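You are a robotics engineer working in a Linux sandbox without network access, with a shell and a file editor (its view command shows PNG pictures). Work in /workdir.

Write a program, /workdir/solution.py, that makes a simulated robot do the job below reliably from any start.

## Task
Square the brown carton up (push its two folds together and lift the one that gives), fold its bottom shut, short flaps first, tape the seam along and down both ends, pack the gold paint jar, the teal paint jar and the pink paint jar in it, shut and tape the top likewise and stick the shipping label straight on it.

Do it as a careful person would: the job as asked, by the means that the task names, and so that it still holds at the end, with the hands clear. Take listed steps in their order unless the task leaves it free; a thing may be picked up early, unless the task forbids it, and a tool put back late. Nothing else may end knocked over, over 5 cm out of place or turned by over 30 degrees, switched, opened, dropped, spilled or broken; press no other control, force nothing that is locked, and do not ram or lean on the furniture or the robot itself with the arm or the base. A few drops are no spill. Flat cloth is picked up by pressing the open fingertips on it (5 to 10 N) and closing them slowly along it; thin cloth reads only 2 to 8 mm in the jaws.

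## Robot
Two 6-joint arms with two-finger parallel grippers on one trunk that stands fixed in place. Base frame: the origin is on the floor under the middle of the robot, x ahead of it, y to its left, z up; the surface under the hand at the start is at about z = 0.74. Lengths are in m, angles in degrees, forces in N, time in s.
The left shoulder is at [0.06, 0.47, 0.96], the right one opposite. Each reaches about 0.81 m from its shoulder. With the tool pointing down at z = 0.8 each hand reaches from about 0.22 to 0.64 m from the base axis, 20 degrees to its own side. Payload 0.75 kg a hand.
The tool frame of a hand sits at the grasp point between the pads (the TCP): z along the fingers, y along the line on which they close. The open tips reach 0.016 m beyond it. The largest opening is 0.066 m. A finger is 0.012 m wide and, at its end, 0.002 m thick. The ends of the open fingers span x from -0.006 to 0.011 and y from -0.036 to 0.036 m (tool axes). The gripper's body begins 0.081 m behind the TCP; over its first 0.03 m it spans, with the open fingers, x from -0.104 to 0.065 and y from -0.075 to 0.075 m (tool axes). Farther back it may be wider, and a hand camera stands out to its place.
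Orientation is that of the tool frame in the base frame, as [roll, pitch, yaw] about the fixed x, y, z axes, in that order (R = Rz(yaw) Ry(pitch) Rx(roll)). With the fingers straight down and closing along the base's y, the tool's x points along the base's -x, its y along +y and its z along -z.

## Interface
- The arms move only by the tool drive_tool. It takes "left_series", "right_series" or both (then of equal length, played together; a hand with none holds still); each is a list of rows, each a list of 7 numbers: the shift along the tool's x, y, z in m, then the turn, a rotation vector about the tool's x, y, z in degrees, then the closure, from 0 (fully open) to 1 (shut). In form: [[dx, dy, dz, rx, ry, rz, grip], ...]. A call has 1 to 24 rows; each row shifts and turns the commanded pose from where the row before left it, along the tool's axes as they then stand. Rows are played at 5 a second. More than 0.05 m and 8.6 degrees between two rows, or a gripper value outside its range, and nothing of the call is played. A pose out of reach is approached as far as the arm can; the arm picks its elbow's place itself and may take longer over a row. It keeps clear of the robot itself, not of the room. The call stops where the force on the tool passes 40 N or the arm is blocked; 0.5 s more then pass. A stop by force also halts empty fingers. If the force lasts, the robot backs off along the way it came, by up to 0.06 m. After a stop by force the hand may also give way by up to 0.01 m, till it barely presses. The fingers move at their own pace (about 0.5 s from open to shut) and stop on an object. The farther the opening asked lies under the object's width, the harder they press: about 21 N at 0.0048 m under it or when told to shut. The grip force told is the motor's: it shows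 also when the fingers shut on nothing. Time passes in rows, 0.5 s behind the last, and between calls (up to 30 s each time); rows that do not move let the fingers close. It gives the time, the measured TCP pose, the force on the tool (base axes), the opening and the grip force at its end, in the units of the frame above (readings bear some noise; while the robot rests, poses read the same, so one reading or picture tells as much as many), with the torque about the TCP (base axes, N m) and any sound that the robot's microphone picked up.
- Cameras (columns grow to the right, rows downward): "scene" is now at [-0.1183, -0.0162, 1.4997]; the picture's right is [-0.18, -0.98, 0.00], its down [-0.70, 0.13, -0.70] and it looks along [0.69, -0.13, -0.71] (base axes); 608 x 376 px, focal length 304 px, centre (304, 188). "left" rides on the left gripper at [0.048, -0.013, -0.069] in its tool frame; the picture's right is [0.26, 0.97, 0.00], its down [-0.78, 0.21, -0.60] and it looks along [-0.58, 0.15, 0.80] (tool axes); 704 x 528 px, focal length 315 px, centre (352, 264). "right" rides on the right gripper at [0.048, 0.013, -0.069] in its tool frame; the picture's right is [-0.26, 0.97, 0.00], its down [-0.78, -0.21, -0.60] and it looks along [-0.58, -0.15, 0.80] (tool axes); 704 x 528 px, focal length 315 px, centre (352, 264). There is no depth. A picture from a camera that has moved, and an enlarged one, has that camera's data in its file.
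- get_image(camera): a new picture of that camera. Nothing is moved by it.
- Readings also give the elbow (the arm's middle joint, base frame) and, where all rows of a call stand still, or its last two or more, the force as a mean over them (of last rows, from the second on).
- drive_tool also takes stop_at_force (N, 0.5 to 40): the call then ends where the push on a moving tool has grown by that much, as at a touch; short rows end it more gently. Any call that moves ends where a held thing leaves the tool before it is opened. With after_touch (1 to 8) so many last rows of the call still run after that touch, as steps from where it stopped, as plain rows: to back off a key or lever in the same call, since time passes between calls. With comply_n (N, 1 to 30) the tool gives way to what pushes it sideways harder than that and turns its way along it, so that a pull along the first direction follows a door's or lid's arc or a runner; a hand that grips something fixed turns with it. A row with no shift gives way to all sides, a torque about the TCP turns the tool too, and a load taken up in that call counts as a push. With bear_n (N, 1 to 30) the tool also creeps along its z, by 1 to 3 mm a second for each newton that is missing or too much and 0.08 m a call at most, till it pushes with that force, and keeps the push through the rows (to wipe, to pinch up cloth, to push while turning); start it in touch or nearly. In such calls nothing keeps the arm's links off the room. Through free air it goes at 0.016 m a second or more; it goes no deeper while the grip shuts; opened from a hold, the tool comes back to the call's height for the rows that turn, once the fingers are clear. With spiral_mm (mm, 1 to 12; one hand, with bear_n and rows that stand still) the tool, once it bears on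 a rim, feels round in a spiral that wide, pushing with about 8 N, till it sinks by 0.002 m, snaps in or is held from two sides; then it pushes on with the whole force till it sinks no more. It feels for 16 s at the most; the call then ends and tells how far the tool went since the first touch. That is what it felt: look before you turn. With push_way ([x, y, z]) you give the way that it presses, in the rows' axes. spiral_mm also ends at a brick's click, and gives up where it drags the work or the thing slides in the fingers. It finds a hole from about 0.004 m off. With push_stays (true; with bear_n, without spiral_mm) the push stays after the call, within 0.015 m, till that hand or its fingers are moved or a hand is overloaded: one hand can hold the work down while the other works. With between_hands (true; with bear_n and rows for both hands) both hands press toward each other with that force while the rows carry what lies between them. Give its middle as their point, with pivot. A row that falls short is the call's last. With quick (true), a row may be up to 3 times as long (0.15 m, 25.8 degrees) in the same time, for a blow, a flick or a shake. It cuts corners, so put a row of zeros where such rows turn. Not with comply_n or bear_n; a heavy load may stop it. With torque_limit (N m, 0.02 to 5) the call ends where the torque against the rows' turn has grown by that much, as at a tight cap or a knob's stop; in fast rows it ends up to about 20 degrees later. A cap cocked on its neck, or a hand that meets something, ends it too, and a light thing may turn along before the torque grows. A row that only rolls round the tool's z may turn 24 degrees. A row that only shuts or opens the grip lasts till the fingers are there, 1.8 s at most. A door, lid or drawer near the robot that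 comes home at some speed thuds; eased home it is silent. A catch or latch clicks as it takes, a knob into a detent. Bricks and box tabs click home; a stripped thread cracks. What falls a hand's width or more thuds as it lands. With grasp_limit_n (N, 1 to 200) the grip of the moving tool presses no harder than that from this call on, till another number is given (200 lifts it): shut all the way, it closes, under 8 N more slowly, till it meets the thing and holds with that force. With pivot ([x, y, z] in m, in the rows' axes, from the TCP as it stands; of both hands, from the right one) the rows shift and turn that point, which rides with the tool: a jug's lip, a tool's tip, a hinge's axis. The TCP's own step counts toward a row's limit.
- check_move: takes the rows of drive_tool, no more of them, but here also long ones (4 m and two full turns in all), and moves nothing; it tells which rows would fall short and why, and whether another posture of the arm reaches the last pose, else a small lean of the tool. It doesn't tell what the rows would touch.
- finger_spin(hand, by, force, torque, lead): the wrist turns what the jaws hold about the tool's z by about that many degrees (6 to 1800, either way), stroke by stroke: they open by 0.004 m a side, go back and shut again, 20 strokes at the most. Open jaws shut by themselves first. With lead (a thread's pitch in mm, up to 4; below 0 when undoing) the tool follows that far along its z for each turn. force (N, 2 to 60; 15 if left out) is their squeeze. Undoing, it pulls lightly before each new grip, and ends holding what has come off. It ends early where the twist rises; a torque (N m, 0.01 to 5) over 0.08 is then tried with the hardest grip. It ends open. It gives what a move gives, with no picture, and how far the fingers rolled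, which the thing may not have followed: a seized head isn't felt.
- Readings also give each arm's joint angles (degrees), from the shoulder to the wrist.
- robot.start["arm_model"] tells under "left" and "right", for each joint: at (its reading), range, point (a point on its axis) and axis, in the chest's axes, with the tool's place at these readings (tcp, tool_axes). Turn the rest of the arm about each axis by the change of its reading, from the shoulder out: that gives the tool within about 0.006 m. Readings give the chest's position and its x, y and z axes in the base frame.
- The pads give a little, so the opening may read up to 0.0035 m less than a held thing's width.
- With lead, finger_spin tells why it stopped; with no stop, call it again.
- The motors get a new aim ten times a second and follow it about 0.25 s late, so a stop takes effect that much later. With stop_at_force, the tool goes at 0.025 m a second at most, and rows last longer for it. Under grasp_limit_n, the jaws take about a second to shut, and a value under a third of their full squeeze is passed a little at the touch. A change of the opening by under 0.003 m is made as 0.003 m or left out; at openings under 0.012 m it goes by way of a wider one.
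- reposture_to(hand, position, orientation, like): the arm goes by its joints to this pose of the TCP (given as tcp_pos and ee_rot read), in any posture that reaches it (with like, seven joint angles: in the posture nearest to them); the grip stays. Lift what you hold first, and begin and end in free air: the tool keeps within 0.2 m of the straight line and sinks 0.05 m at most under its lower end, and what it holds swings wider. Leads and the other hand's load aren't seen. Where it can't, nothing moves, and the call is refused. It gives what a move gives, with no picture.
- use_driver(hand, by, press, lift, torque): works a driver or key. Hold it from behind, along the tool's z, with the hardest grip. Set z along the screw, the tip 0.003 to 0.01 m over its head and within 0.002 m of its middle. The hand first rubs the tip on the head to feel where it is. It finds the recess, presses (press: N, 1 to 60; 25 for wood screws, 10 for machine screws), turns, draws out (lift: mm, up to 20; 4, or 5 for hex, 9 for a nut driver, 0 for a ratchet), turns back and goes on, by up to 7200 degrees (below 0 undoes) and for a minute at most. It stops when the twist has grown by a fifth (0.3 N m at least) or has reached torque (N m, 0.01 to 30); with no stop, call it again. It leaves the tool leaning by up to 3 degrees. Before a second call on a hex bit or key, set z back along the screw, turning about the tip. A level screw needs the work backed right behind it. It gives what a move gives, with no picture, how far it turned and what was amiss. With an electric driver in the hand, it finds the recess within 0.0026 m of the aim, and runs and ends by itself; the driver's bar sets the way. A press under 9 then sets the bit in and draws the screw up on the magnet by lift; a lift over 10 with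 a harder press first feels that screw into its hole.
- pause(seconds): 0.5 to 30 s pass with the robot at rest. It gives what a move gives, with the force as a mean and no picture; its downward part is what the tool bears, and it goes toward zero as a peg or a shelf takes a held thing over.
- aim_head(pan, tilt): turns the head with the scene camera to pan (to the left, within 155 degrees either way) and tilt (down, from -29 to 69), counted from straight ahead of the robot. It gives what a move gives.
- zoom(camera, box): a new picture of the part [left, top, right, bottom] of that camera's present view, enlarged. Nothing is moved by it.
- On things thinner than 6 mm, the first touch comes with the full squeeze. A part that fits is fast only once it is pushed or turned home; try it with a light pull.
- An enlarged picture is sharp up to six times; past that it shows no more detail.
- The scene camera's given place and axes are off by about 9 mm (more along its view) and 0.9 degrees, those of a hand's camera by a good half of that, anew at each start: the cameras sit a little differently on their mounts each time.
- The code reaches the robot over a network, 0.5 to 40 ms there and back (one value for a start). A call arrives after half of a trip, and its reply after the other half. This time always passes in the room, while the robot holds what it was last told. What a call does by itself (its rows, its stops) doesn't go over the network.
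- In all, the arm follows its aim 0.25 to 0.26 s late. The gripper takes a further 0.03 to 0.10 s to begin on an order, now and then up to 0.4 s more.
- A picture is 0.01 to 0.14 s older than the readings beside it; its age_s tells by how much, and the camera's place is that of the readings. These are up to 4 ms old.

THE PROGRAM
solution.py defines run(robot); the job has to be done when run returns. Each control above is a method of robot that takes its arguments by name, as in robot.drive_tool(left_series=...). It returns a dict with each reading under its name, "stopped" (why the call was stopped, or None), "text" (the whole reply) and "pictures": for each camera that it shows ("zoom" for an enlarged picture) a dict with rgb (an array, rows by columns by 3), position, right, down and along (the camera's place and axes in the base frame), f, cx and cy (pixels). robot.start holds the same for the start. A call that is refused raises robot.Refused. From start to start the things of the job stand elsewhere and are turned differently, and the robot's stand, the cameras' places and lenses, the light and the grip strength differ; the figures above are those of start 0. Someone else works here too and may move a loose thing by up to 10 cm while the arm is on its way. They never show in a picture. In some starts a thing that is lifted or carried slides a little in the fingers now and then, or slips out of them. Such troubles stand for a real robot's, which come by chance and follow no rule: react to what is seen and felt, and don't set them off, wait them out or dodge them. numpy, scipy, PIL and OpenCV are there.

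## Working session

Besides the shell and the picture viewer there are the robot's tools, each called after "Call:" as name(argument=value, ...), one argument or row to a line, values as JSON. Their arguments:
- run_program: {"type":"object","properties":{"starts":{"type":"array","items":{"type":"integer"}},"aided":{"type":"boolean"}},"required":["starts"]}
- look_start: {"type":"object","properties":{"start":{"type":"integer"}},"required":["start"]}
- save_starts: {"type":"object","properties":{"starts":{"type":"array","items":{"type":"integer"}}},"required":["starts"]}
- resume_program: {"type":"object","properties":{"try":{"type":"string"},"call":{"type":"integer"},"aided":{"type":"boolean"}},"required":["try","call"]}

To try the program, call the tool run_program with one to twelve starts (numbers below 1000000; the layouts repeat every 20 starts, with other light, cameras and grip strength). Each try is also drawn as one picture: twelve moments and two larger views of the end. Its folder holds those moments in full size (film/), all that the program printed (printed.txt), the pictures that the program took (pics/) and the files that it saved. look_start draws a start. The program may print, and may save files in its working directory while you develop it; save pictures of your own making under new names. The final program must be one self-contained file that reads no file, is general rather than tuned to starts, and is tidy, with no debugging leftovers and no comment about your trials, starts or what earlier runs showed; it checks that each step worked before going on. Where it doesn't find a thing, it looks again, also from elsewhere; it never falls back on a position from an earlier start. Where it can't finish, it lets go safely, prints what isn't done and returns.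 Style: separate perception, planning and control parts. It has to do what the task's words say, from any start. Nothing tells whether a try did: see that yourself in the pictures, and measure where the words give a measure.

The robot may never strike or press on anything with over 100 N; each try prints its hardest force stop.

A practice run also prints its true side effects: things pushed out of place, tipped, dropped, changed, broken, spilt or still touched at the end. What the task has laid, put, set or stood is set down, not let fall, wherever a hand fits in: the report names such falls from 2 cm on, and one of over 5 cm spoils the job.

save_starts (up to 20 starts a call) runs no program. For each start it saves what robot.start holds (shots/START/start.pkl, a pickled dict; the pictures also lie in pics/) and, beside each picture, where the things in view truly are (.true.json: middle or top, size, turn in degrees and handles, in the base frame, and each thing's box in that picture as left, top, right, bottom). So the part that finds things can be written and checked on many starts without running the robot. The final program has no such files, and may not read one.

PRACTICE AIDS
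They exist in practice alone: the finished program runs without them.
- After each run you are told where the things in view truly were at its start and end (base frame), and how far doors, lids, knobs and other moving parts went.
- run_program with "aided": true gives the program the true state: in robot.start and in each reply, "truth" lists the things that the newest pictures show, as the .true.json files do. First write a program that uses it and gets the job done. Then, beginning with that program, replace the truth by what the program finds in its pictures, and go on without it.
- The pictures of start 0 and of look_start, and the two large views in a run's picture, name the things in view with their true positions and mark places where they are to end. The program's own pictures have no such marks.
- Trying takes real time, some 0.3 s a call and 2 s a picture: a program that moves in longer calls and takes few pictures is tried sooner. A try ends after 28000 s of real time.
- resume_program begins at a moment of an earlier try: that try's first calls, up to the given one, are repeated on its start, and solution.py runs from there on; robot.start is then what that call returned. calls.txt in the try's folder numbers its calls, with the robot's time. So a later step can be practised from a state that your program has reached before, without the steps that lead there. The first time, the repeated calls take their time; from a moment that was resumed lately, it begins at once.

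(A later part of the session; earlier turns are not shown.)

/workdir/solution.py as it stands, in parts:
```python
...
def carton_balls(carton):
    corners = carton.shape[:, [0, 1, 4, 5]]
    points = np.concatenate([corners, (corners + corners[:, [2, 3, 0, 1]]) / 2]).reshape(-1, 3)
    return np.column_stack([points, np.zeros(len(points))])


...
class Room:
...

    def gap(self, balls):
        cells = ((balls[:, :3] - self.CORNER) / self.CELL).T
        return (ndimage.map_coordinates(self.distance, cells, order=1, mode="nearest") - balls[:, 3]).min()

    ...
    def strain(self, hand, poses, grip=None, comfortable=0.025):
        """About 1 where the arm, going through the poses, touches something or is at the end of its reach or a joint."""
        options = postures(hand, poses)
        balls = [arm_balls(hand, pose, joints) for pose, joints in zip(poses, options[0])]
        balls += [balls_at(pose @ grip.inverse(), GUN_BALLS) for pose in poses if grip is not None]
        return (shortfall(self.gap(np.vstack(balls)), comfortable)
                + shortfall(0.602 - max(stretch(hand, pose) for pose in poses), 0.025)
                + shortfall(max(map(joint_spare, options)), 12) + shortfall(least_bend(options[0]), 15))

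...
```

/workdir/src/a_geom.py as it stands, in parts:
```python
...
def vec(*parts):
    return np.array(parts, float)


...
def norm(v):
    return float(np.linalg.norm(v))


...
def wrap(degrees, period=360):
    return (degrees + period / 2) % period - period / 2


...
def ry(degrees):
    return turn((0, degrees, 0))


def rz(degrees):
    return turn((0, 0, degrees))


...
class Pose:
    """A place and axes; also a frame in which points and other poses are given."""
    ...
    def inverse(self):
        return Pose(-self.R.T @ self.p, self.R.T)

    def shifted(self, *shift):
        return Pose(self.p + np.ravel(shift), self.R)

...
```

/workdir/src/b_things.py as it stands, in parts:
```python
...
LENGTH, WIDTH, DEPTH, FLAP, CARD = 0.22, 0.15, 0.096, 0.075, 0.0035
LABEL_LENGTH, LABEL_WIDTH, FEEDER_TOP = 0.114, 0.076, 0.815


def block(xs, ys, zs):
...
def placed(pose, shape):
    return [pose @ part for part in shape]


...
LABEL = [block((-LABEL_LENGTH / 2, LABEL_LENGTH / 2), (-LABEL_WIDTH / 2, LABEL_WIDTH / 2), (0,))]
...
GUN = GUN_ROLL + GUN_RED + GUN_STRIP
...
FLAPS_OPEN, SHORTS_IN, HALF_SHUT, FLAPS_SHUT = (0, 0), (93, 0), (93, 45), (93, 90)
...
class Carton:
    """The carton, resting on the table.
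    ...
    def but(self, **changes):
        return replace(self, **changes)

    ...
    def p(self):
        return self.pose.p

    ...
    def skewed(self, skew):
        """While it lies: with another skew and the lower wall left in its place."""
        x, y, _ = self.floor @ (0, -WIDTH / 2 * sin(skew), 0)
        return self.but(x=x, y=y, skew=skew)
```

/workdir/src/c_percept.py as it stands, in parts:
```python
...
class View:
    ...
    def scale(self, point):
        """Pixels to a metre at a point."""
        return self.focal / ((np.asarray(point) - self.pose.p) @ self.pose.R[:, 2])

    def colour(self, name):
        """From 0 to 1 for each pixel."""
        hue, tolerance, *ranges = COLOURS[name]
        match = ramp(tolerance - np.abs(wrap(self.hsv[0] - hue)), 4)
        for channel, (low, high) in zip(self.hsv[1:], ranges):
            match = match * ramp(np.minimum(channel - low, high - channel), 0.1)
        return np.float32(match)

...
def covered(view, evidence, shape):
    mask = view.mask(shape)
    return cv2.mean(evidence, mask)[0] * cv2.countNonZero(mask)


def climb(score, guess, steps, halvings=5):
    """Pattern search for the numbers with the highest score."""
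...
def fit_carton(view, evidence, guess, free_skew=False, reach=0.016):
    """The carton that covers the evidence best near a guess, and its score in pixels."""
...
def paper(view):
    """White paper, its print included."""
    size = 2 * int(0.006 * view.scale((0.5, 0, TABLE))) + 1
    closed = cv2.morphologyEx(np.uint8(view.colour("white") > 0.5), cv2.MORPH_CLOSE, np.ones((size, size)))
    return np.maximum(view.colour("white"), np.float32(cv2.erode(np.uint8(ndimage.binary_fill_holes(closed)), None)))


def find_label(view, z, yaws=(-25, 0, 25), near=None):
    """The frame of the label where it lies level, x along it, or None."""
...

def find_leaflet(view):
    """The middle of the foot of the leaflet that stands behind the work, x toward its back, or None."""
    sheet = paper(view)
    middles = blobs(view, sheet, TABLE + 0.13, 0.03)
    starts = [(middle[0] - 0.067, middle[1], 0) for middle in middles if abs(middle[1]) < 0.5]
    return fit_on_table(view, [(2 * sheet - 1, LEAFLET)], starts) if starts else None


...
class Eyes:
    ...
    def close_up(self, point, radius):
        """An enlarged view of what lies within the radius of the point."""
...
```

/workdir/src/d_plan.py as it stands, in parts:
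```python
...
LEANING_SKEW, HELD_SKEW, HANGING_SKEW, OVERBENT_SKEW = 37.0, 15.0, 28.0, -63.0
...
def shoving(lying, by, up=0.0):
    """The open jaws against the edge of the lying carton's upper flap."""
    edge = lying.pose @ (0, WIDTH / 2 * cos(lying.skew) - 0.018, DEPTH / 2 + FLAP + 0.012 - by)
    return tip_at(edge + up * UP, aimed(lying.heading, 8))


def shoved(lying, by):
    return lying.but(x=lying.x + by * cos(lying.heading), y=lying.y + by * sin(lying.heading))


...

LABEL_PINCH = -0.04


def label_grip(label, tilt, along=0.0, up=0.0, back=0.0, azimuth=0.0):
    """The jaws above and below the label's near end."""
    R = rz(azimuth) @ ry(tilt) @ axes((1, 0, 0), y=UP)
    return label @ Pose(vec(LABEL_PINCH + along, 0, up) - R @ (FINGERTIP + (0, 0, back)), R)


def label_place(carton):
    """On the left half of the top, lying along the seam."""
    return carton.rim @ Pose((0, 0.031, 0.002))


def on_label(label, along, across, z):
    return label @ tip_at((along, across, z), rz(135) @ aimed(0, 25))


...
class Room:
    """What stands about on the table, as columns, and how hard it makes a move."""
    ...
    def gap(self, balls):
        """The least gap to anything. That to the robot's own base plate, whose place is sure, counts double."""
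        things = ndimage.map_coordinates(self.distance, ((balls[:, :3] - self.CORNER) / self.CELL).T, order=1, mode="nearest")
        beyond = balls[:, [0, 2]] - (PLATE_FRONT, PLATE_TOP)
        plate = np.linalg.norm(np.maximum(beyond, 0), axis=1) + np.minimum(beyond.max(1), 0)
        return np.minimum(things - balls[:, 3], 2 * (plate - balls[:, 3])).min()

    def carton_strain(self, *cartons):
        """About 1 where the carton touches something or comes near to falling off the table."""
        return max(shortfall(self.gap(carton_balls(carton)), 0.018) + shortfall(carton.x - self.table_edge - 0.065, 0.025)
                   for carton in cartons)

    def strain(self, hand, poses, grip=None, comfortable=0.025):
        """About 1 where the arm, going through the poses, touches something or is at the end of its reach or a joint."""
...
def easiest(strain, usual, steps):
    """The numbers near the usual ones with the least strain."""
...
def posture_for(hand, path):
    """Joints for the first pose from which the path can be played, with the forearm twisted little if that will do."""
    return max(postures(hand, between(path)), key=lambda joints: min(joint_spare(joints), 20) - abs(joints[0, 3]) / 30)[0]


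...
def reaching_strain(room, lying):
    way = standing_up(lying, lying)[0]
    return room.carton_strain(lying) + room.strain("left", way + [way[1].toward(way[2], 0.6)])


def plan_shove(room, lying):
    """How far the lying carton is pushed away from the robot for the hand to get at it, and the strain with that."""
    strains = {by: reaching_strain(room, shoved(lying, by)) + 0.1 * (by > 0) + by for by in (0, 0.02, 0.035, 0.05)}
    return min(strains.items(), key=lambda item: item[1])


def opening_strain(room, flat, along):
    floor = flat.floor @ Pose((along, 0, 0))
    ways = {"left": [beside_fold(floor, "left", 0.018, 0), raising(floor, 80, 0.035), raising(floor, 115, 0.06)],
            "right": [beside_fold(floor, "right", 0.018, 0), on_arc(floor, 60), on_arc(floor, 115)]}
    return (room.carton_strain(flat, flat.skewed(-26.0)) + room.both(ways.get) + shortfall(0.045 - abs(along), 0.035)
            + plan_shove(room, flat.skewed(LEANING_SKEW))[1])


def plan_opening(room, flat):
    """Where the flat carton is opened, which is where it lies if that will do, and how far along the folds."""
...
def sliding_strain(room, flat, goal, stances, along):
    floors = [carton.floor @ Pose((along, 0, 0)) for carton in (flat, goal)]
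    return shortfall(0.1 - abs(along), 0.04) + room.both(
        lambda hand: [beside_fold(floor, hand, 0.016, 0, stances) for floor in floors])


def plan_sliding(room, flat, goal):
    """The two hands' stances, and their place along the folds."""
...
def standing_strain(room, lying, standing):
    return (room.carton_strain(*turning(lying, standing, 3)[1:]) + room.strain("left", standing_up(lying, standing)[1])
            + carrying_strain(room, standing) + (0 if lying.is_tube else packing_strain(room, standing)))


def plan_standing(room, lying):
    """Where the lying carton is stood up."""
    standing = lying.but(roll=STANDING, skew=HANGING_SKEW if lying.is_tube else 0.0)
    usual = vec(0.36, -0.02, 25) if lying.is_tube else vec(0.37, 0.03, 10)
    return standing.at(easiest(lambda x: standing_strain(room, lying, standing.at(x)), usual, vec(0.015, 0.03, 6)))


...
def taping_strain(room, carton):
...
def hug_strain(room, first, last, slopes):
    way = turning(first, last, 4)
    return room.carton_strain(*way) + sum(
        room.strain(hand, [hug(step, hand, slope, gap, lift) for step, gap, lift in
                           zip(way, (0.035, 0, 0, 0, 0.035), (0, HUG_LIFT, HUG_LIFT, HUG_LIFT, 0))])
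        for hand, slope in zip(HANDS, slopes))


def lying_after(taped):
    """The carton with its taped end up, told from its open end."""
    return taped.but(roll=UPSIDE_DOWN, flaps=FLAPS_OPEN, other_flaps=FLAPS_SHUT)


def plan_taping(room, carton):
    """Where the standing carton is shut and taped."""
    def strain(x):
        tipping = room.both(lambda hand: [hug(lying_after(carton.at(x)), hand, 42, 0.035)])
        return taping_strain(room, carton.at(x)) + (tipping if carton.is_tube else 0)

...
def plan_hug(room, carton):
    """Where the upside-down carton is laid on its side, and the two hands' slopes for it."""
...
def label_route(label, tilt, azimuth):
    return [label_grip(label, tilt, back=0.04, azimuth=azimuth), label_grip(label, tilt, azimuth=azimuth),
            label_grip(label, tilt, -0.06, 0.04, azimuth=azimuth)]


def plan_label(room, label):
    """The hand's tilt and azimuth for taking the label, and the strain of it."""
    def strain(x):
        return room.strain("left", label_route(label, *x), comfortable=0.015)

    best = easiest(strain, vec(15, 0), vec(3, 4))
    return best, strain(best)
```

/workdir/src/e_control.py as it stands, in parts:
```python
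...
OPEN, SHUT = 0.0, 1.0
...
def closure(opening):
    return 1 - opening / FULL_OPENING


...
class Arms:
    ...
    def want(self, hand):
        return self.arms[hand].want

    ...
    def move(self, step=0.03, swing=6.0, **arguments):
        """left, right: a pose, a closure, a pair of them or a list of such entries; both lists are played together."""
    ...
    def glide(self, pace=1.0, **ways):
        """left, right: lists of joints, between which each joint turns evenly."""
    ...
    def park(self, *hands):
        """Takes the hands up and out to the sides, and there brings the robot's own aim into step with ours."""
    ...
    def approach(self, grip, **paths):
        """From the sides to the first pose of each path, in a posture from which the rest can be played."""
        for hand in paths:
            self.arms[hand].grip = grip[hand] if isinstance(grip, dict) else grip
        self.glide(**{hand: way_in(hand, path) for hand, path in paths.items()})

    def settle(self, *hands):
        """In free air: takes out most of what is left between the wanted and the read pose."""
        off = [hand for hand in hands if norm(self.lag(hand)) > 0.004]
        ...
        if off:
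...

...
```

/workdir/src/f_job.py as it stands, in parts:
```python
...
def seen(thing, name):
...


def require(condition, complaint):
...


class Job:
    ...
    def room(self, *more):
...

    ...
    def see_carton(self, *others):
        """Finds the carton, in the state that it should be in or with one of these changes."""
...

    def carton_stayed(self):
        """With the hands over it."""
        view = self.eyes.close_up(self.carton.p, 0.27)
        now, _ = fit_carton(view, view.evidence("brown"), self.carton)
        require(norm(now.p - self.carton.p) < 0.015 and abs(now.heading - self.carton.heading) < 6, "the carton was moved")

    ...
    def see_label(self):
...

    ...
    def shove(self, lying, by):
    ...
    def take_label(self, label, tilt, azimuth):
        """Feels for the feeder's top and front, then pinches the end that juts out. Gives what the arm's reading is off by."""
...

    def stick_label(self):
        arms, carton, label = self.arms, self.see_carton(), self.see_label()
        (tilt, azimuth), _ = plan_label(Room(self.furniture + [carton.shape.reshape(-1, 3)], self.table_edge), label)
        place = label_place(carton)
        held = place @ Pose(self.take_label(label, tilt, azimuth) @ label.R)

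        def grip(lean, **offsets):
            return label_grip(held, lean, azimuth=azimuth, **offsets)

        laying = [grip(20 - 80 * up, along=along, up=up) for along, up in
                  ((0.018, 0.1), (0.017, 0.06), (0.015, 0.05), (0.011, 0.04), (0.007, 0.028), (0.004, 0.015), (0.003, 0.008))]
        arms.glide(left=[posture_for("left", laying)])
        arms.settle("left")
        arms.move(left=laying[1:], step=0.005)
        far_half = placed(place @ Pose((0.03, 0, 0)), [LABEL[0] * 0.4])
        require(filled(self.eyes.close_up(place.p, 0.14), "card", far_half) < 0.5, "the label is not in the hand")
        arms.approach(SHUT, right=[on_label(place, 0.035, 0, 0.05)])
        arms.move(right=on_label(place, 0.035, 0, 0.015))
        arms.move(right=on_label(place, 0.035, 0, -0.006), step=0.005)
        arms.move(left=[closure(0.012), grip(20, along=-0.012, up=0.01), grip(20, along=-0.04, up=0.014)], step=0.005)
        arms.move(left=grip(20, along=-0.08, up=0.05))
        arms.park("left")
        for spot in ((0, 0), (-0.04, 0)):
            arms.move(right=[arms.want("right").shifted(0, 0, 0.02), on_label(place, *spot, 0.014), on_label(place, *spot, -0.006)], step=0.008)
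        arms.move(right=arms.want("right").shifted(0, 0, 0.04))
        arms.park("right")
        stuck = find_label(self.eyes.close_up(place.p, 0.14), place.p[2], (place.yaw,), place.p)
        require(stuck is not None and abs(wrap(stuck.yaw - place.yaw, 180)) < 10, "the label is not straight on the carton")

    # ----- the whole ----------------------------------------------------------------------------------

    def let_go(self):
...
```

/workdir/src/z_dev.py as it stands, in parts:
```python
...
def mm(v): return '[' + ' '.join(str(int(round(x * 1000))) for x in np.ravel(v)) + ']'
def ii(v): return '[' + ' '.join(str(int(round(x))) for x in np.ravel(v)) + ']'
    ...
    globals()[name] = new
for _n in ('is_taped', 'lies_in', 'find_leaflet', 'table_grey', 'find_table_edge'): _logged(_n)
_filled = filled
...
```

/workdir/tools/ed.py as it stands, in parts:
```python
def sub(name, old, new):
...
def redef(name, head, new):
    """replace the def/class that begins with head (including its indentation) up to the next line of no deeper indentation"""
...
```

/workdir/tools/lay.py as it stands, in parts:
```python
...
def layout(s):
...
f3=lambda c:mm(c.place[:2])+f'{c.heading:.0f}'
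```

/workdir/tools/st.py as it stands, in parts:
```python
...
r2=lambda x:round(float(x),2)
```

```bash
cd /workdir && cat > /tmp/e.py <<'E'
exec(open('tools/ed.py').read())
sub('c_','''def find_leaflet(view):''','''def find_hanging_label(view, pinch):
    """Where, across and in yaw, the label truly hangs from a pinch on its near end; or None."""
    sheet, usual = paper(view), vec(0.008, 0.015, 5, 6)
    evidence = np.maximum(2 * sheet - 1, view.colour("dark") - 1)

    def shape(x):
        return placed(pinch @ Pose((x[0], x[1], 0), rz(x[2]) @ ry(LABEL_DROOP + x[3])) @ Pose((-LABEL_PINCH, 0, 0)), LABEL)

    best, area = climb(lambda x: covered(view, evidence, shape(x)) / view.scale(pinch.p) ** 2 - 0.00003 * np.sum((x / usual) ** 2),
                       np.zeros(4), usual, 4)
    return pinch @ Pose((0, best[1], 0), rz(best[2])) if area > 0.2 * LABEL_LENGTH * LABEL_WIDTH else None


def find_leaflet(view):''')
sub('d_','''LABEL_PINCH = -0.04


''','')
sub('b_','LABEL_LENGTH, LABEL_WIDTH, FEEDER_TOP = 0.114, 0.076, 0.815\n','LABEL_LENGTH, LABEL_WIDTH, FEEDER_TOP = 0.114, 0.076, 0.815\nLABEL_PINCH, LABEL_DROOP = -0.04, 29\n')
redef('f_','    def carton_stayed','''    def glimpse_carton(self):
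        """With the hands over it."""
        view = self.eyes.close_up(self.carton.p, 0.27)
        return fit_carton(view, view.evidence("brown"), self.carton)[0]

    def carton_stayed(self):
        now = self.glimpse_carton()
        require(norm(now.p - self.carton.p) < 0.015 and abs(now.heading - self.carton.heading) < 6, "the carton was moved")
''')
redef('f_','    def stick_label','''    def stick_label(self):
        """The left hand lays the label on, far end first; the right one tacks that end and then presses the rest down."""
        arms, carton, label = self.arms, self.see_carton(), self.see_label()
        tilt, azimuth = plan_label(Room(self.furniture + [carton.shape.reshape(-1, 3)], self.table_edge), label)
        off = self.take_label(label, tilt, azimuth)
        now = self.glimpse_carton()
        place = label_place(now if norm(now.p - carton.p) > 0.012 else carton)
        held = place @ Pose(off @ label.R)

        def grips(*points):
            return [label_grip(held, 20 - 80 * up, along, up, azimuth=azimuth) for along, up in points]

        arms.glide(left=[posture_for("left", grips((0.018, 0.1), (0, 0)))])
        arms.move(left=grips((0.017, 0.07)), step=0.01)
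        arms.settle("left")
        pinch = place @ Pose((LABEL_PINCH + 0.017, 0, 0.07))
        held = pinch @ seen(find_hanging_label(self.eyes.close_up(place.p, 0.14), pinch), "label in the hand").inverse() @ held
        arms.move(left=grips((0.017, 0.07), (0.015, 0.05), (0.011, 0.04), (0.007, 0.028), (0.004, 0.015), (0.003, 0.008)), step=0.005)
        arms.approach(SHUT, right=[on_label(place, 0.035, 0, 0.05)])
        arms.move(right=on_label(place, 0.035, 0, 0.015))
        arms.move(right=on_label(place, 0.035, 0, -0.007), step=0.005)
        arms.move(left=[closure(0.012), *grips((-0.012, 0.01), (-0.04, 0.014))], step=0.005)
        arms.move(left=grips((-0.08, 0.05)))
        arms.park("left")
        for spot in ((0, 0), (-0.04, 0.02), (-0.04, -0.018), (0.04, -0.018), (0.04, 0.02)):
            arms.move(right=[arms.want("right").shifted(0, 0, 0.02), *(on_label(place, *spot, z) for z in (0.014, -0.007))], step=0.008)
        arms.move(right=arms.want("right").shifted(0, 0, 0.04))
        arms.park("right")
        stuck = find_label(self.eyes.close_up(place.p, 0.14), place.p[2], (place.yaw,), place.p)
        require(stuck is not None and abs(wrap(stuck.yaw - place.yaw, 180)) < 10, "the label is not straight on the carton")
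''')
redef('d_','def plan_label','''def plan_label(room, label):
    """The hand's tilt and azimuth for taking the label."""
    return easiest(lambda x: room.strain("left", label_route(label, *x), comfortable=0.015), vec(15, 0), vec(3, 4))
''')
sub('z_',"""for _n in ('is_taped',""","""for _n in ('find_hanging_label', 'find_label', 'is_taped',""")
E
python3 /tmp/e.py; cat > tools/study.py <<'E'
exec(open('/workdir/tools/lay.py').read())
from multiprocessing import Pool
what=sys.argv[1]
def one(s):
    t0=time.time(); L=layout(s); room=Room(L['fixed']+placed(L['gun'],GUN),L['edge']); flat=L['flat']; out=f"{s} {L['dx']},{L['dy']} flat {f3(flat)}"
    if 'o' in what:
        goal,along=plan_opening(room,flat); sl=plan_sliding(room,flat,goal); lying=goal.skewed(LEANING_SKEW); by,ss=plan_shove(room,lying); lying=shoved(lying,by); st=plan_standing(room,lying)
        out+=f" slide {[ (int(a),b) for a,b in sl[0].values()]} {mm(sl[1])} {r2(sliding_strain(room,flat,goal,*sl))} | open {f3(goal)} {mm(along)} {r2(opening_strain(room,goal,along))} (shove {by} {r2(ss)} {r2(room.strain('left',[shoving(goal.skewed(LEANING_SKEW),b) for b in (-.02,by)]))}) | stand {f3(st)} {r2(standing_strain(room,lying,st))}"
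    if 't' in what:
        t1=plan_taping(room,Carton(.37,-.05,25)); u=lying_after(t1); h1,slopes=plan_hug(room,u); h2=plan_standing(room,h1); t2=plan_taping(room,h2)
        shut=t2.but(flaps=FLAPS_SHUT); lr=Room(L['fixed'][:2]+L['fixed'][4:]+[shut.shape.reshape(-1,3)],L['edge']); lg=plan_label(lr,L['label']); ls=lr.strain("left", label_route(L['label'], *lg), comfortable=0.015)
        out+=f" | tape {f3(t1)} {r2(taping_strain(room,t1))} | hug {f3(h1)} {ii(list(slopes.values()))} {r2(hug_strain(room,u,h1,list(slopes.values())))}+{r2(reaching_strain(room,h1))} | stand {f3(h2)} {r2(standing_strain(room,h1,h2))} | tape {f3(t2)} {r2(taping_strain(room,t2))} | label {ii(lg)} {r2(ls)}"
    return out+f' {time.time()-t0:.0f}s'
with Pool(2) as p:
    for o in p.imap(one,list(map(int,sys.argv[2:])) or range(20)): print(o,flush=True)
E
python3 tools/study.py o
```

```text
0 0.0,0.0 flat [306 -272]3 slide [(15, 1), (22, 1)] [-30] 0.0 | open [350 -230]-13 [-15] 0.19 (shove 0.035 0.14 14.6) | stand [326 40]18 0.0 14s
1 0.05,0.05 flat [398 -297]-9 slide [(33, 1), (18, 1)] [-60] 0.01 | open [403 -170]-5 [0] 0.0 (shove 0 0.0 4.82) | stand [349 10]25 0.0 6s
2 0.0,0.05 flat [378 -250]0 slide [(22, 1), (22, 1)] [-40] 0.0 | open [364 -205]-5 [-14] 0.15 (shove 0.035 0.14 12.61) | stand [330 32]28 0.0 14s
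3 0.0,0.2 flat [353 -103]-24 slide [(22, 1), (23, 1)] [0] 0.0 | open [370 -63]-9 [-4] 0.12 (shove 0.02 0.12 0.0) | stand [360 -12]26 0.0 5s
4 0.0,0.1 flat [345 -214]13 slide [(13, 1), (18, 1)] [-20] 0.0 | open [359 -145]1 [-22] 0.37 (shove 0.05 0.17 3.5) | stand [341 -5]30 0.0 13s
5 0.05,0.05 flat [429 -238]-4 slide [(22, 1), (18, 1)] [-40] 0.0 | open [399 -170]-9 [-8] 0.0 (shove 0 0.0 3.15) | stand [349 10]26 0.0 6s
6 0.05,0.05 flat [391 -262]18 slide [(22, 1), (13, 1)] [-35] 0.0 | open [381 -190]-5 [-8] 0.12 (shove 0.02 0.12 8.98) | stand [352 25]24 0.0 4s
7 0.0,0.0 flat [369 -238]-10 slide [(18, 1), (22, 1)] [-20] 0.0 | open [350 -225]-10 [0] 0.38 (shove 0.035 0.27 14.61) | stand [352 55]24 0.0 13s
8 0.05,0.2 flat [413 -134]-9 slide [(22, 1), (20, 1)] [-5] 0.0 | open [398 -94]-7 [-8] 0.0 (shove 0 0.0 0.0) | stand [356 -12]26 0.0 6s
9 0.0,0.1 flat [381 -182]-13 slide [(14, 1), (22, 1)] [-25] 0.0 | open [371 -182]-3 [0] 0.14 (shove 0.035 0.14 8.59) | stand [356 25]25 0.0 5s
10 0.1,0.2 flat [405 -53]2 slide [(22, 1), (22, 1)] [0] 0.0 | open [405 -53]2 [0] 0.12 (shove 0.02 0.12 0.0) | stand [379 -5]28 0.0 1s
11 0.1,0.15 flat [478 -150]0 slide [(22, 1), (14, 1)] [-15] 0.0 | open [430 -130]-5 [0] 0.0 (shove 0 0.0 1.13) | stand [379 17]30 0.0 4s
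12 0.0,0.15 flat [331 -91]21 slide [(10, 1), (14, 1)] [5] 0.01 | open [385 -101]-11 [-11] 0.01 (shove 0 0.0 0.0) | stand [360 -12]28 0.0 5s
13 0.1,0.1 flat [478 -200]0 slide [(24, 1), (22, 1)] [-15] 0.0 | open [430 -190]-5 [0] 0.0 (shove 0 0.0 10.73) | stand [379 55]25 0.0 4s
14 0.0,0.1 flat [378 -200]0 slide [(22, 1), (19, 1)] [-25] 0.0 | open [349 -165]-5 [-10] 0.15 (shove 0.05 0.15 4.44) | stand [352 10]26 0.0 12s
15 0.05,0.0 flat [371 -333]-4 slide [(34, 1), (22, 1)] [-60] 0.01 | open [390 -210]-9 [0] 0.0 (shove 0 0.0 10.16) | stand [356 40]25 0.0 5s
16 0.05,0.05 flat [428 -229]4 slide [(22, 1), (14, 1)] [-30] 0.0 | open [418 -190]-13 [-8] 0.0 (shove 0 0.0 5.8) | stand [353 32]25 0.0 4s
17 0.05,0.15 flat [409 -198]-11 slide [(23, 1), (20, 1)] [-5] 0.0 | open [404 -160]-11 [-8] 0.0 (shove 0 0.0 1.66) | stand [352 10]26 0.0 5s
18 0.1,0.15 flat [422 -185]-10 slide [(22, 1), (22, 1)] [-5] 0.0 | open [422 -185]-10 [-19] 0.15 (shove 0 0.0 6.46) | stand [379 47]26 0.0 2s
19 0.05,0.0 flat [408 -330]-2 slide [(40, 1), (18, 1)] [-60] 0.03 | open [398 -210]-9 [-4] 0.0 (shove 0 0.0 10.74) | stand [352 40]24 0.0 5s
```

```bash
cd /workdir && cat > /tmp/e.py <<'E'
exec(open('tools/ed.py').read())
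redef('f_','    def shove','''    def shove(self, lying, by):
        arms, hand = self.arms, "left" if lying.y > 0 else "right"
        way = [shoving(lying, *point) for point in ((-0.02, 0.05), (-0.02,), (by,), (by - 0.02,), (by - 0.02, 0.05))]
        arms.approach(OPEN, **{hand: way})
        self.carton_stayed()
        self.carton = shoved(lying, by)
        arms.move(**{hand: way}, step=0.012)
        arms.park(hand)
        return self.see_carton()
''')
E
python3 /tmp/e.py; sed -i "s/room.strain('left',\[shoving/room.strain('left' if goal.y>0 else 'right',[shoving/" tools/study.py; python3 tools/study.py o 0 3 4 7 10 | sed 's/.*| open//' ; python3 tools/study.py t | sed 's/flat [^|]*//'; cat tools/dry.py 2>/dev/null | head -30
```

```text
 [350 -230]-13 [-15] 0.19 (shove 0.035 0.14 0.0) | stand [326 40]18 0.0 14s
 [370 -63]-9 [-4] 0.12 (shove 0.02 0.12 0.0) | stand [360 -12]26 0.0 5s
 [359 -145]1 [-22] 0.37 (shove 0.05 0.17 0.0) | stand [341 -5]30 0.0 13s
 [350 -225]-10 [0] 0.38 (shove 0.035 0.27 0.0) | stand [352 55]24 0.0 13s
 [405 -53]2 [0] 0.12 (shove 0.02 0.12 0.0) | stand [379 -5]28 0.0 1s
0 0.0,0.0 | tape [370 -80]54 0.0 | hug [408 -40]8 [50 42] 0.0+0.0 | stand [295 38]12 0.0 | tape [351 -110]50 0.0 | label [32 -15] 0.01 13s
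1 0.05,0.05 | tape [370 -80]54 0.0 | hug [408 -40]8 [50 42] 0.0+0.0 | stand [359 75]12 0.0 | tape [385 -103]52 0.0 | label [18 -4] 0.0 8s
2 0.0,0.05 | tape [370 -80]54 0.0 | hug [408 -40]8 [50 42] 0.0+0.0 | stand [336 60]10 0.0 | tape [351 -110]50 0.0 | label [30 -2] 0.0 8s
3 0.0,0.2 | tape [370 -80]54 0.0 | hug [408 -40]8 [50 42] 0.0+0.0 | stand [366 82]10 0.0 | tape [351 -110]50 0.0 | label [15 0] 0.0 8s
4 0.0,0.1 | tape [366 -80]54 0.0 | hug [403 -159]6 [59 41] 0.02+0.02 | stand [321 45]22 0.0 | tape [348 -118]48 0.0 | label [16 -1] 0.0 18s
5 0.05,0.05 | tape [370 -80]54 0.0 | hug [408 -40]8 [50 42] 0.0+0.0 | stand [359 75]12 0.0 | tape [378 -103]52 0.0 | label [25 -12] 0.0 7s
6 0.05,0.05 | tape [370 -80]54 0.0 | hug [408 -40]8 [50 42] 0.0+0.0 | stand [359 75]12 0.0 | tape [385 -103]52 0.0 | label [28 -1] 0.0 7s
7 0.0,0.0 | tape [366 -80]54 0.0 | hug [408 -40]8 [50 42] 0.0+0.0 | stand [295 38]12 0.0 | tape [351 -118]48 0.0 | label [30 -9] 0.0 12s
8 0.05,0.2 | tape [370 -80]54 0.0 | hug [408 -40]8 [50 42] 0.0+0.0 | stand [366 82]10 0.0 | tape [385 -103]52 0.0 | label [18 -2] 0.0 7s
9 0.0,0.1 | tape [370 -80]54 0.0 | hug [408 -40]8 [50 42] 0.0+0.0 | stand [366 82]10 0.0 | tape [351 -110]50 0.0 | label [34 -11] 0.0 7s
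10 0.1,0.2 | tape [378 -80]54 0.06 | hug [408 -30]8 [50 42] 0.01+0.0 | stand [381 98]10 0.0 | tape [385 -103]52 0.0 | label [15 0] 0.0 7s
11 0.1,0.15 | tape [378 -80]54 0.06 | hug [408 -30]8 [50 42] 0.01+0.0 | stand [381 98]10 0.0 | tape [385 -103]52 0.0 | label [15 0] 0.0 7s
12 0.0,0.15 | tape [370 -80]54 0.0 | hug [408 -40]8 [50 42] 0.0+0.0 | stand [366 82]10 0.0 | tape [362 -110]50 0.0 | label [15 0] 0.0 7s
13 0.1,0.1 | tape [378 -80]54 0.06 | hug [408 -30]8 [50 42] 0.01+0.0 | stand [381 98]10 0.0 | tape [385 -103]52 0.0 | label [15 0] 0.0 6s
14 0.0,0.1 | tape [370 -80]54 0.0 | hug [408 -10]8 [50 42] 0.0+0.0 | stand [359 75]12 0.0 | tape [351 -110]50 0.0 | label [16 -4] 0.0 7s
15 0.05,0.0 | tape [370 -80]54 0.0 | hug [408 -40]8 [50 42] 0.0+0.0 | stand [329 45]38 0.0 | tape [381 -103]52 0.0 | label [29 -8] 0.01 13s
16 0.05,0.05 | tape [370 -80]54 0.0 | hug [408 -40]8 [50 42] 0.0+0.0 | stand [359 75]12 0.0 | tape [385 -103]52 0.0 | label [15 0] 0.0 7s
17 0.05,0.15 | tape [370 -80]54 0.0 | hug [408 -40]8 [50 42] 0.0+0.0 | stand [366 82]10 0.0 | tape [385 -103]52 0.0 | label [15 0] 0.0 8s
18 0.1,0.15 | tape [378 -80]54 0.06 | hug [408 -30]8 [50 42] 0.01+0.0 | stand [381 98]10 0.0 | tape [385 -103]52 0.0 | label [15 0] 0.0 8s
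19 0.05,0.0 | tape [370 -80]54 0.0 | hug [408 -40]8 [50 42] 0.0+0.0 | stand [329 45]38 0.0 | tape [377 -103]51 0.0 | label [19 -3] 0.0 13s
"""dry.py [state.pkl]: runs solution.py on a kinematic stub (static truth); prints low joint rooms"""
import sys,os,pickle,runpy,numpy as np
from scipy.spatial.transform import Rotation as Ro
os.makedirs('/tmp/dry',exist_ok=True); os.chdir('/tmp/dry')
S=runpy.run_path('/workdir/solution.py'); Pose=S['Pose']; wrap=S['wrap']; JR=S['JOINT_RANGE']
def near(h,P,j0):
    j=S['joints_for'](h,S['within_reach'](h,P))
    return min((j0+wrap(o-j0) for o in (j,S['flip_wrist'](j))),key=lambda o:np.linalg.norm(o-j0))
class Fake:
    class Refused(Exception): pass
    def __init__(s,st):
        s.T=list(st['T'].values()); s.P={h:Pose(*st['arms'][h]['want']) for h in S['HANDS']}; s.g={h:st['arms'][h]['grip'] for h in s.P}; s.n=0
        s.j={h:np.array(st['j'][h]) if 'j' in st else S['posture_for'](h,s.P[h]) for h in s.P}
        s.view=dict(st['view'],rgb=np.zeros((376,608,3),np.uint8)); s.start=s.r()
    def r(s):
        o=dict(time_s=0,stopped=None,text='',truth=s.T,pictures={k:s.view for k in('scene','left','right','zoom')})
        for h,P in s.P.items(): o.update({h+'_joint angles':list(np.insert(s.j[h],2,0)),h+'_tcp_pos':list(P.p),h+'_ee_rot':list(Ro.from_matrix(P.R).as_euler('xyz',degrees=True)),h+'_ft_force':[0,0,0],h+'_ft_torque':[0,0,0],h+'_width':max(.004,.066*(1-s.g[h])),h+'_gripper_force':20*s.g[h]})
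        return o
    def __getattr__(s,name):
        def f(**k):
            s.n+=1
            if name=='drive_tool':
                for h in s.P:
                    room=180; far=0
                    for r in k.get(h+'_series',[]):
                        s.P[h]=s.P[h]@Pose(r[:3],S['turn'](r[3:6])); s.g[h]=r[6]; s.j[h]=near(h,s.P[h],s.j[h])
                        room=min(room,np.minimum(s.j[h]-JR[:,0],JR[:,1]-s.j[h]).min()); far=max(far,S['norm'](S['within_reach'](h,s.P[h]).p-s.P[h].p))
                    if room<10 or far>0 or s.j[h][2]<30: print('call',s.n,h,'room',round(room),'far',round(far,3),np.round(s.P[h].p,3),np.round(s.j[h]))
            if name=='reposture_to':
                s.P[k['hand']]=Pose(k['position'],Ro.from_euler('xyz',k['orientation'],degrees=True).as_matrix()); s.j[k['hand']]=np.delete(k['like'],2)
```

```bash
cd /workdir && cat > /tmp/e.py <<'E'
exec(open('tools/ed.py').read())
sub('d_','''    def gap(self, balls):
        """The least gap to anything. That to the robot's own base plate, whose place is sure, counts double."""''','''    def gap(self, balls, plate_factor=1.0):
        """The least gap to anything; that to the robot's own base plate counts with a factor."""''')
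sub('d_','2 * (plate - balls[:, 3])','plate_factor * (plate - balls[:, 3])')
sub('d_','self.gap(carton_balls(carton)), 0.018) + shortfall','self.gap(carton_balls(carton), 0.5), 0.018) + shortfall')
sub('d_','self.gap(np.vstack(balls)), comfortable','self.gap(np.vstack(balls), 2), comfortable')
E
python3 /tmp/e.py; python3 tools/study.py ot 0 7 4 | sed -E 's/flat [^|]*//; s/\| label.*//'; ATT=2 BLIND=False tools/b.sh 99; python3 -m pyflakes solution.py 2>/dev/null | head
```

```text
0 0.0,0.0 | open [364 -235]-11 [-18] 0.32 (shove 0.02 0.14 0.0) | stand [326 40]16 0.01 | tape [370 -80]54 0.0 | hug [408 -40]8 [50 42] 0.0+0.0 | stand [306 45]-0 0.0 | tape [351 -110]50 0.0 
7 0.0,0.0 | open [354 -225]-9 [1] 0.47 (shove 0.035 0.21 0.0) | stand [345 47]20 0.0 | tape [366 -80]54 0.0 | hug [408 -40]8 [50 42] 0.0+0.0 | stand [306 45]-0 0.0 | tape [351 -118]48 0.0 
4 0.0,0.1 | open [359 -145]1 [-22] 0.37 (shove 0.05 0.17 0.0) | stand [349 -5]32 0.0 | tape [366 -80]54 0.0 | hug [407 -149]6 [62 41] 0.06+0.0 | stand [314 45]-2 0.01 | tape [348 -118]48 0.0 
```

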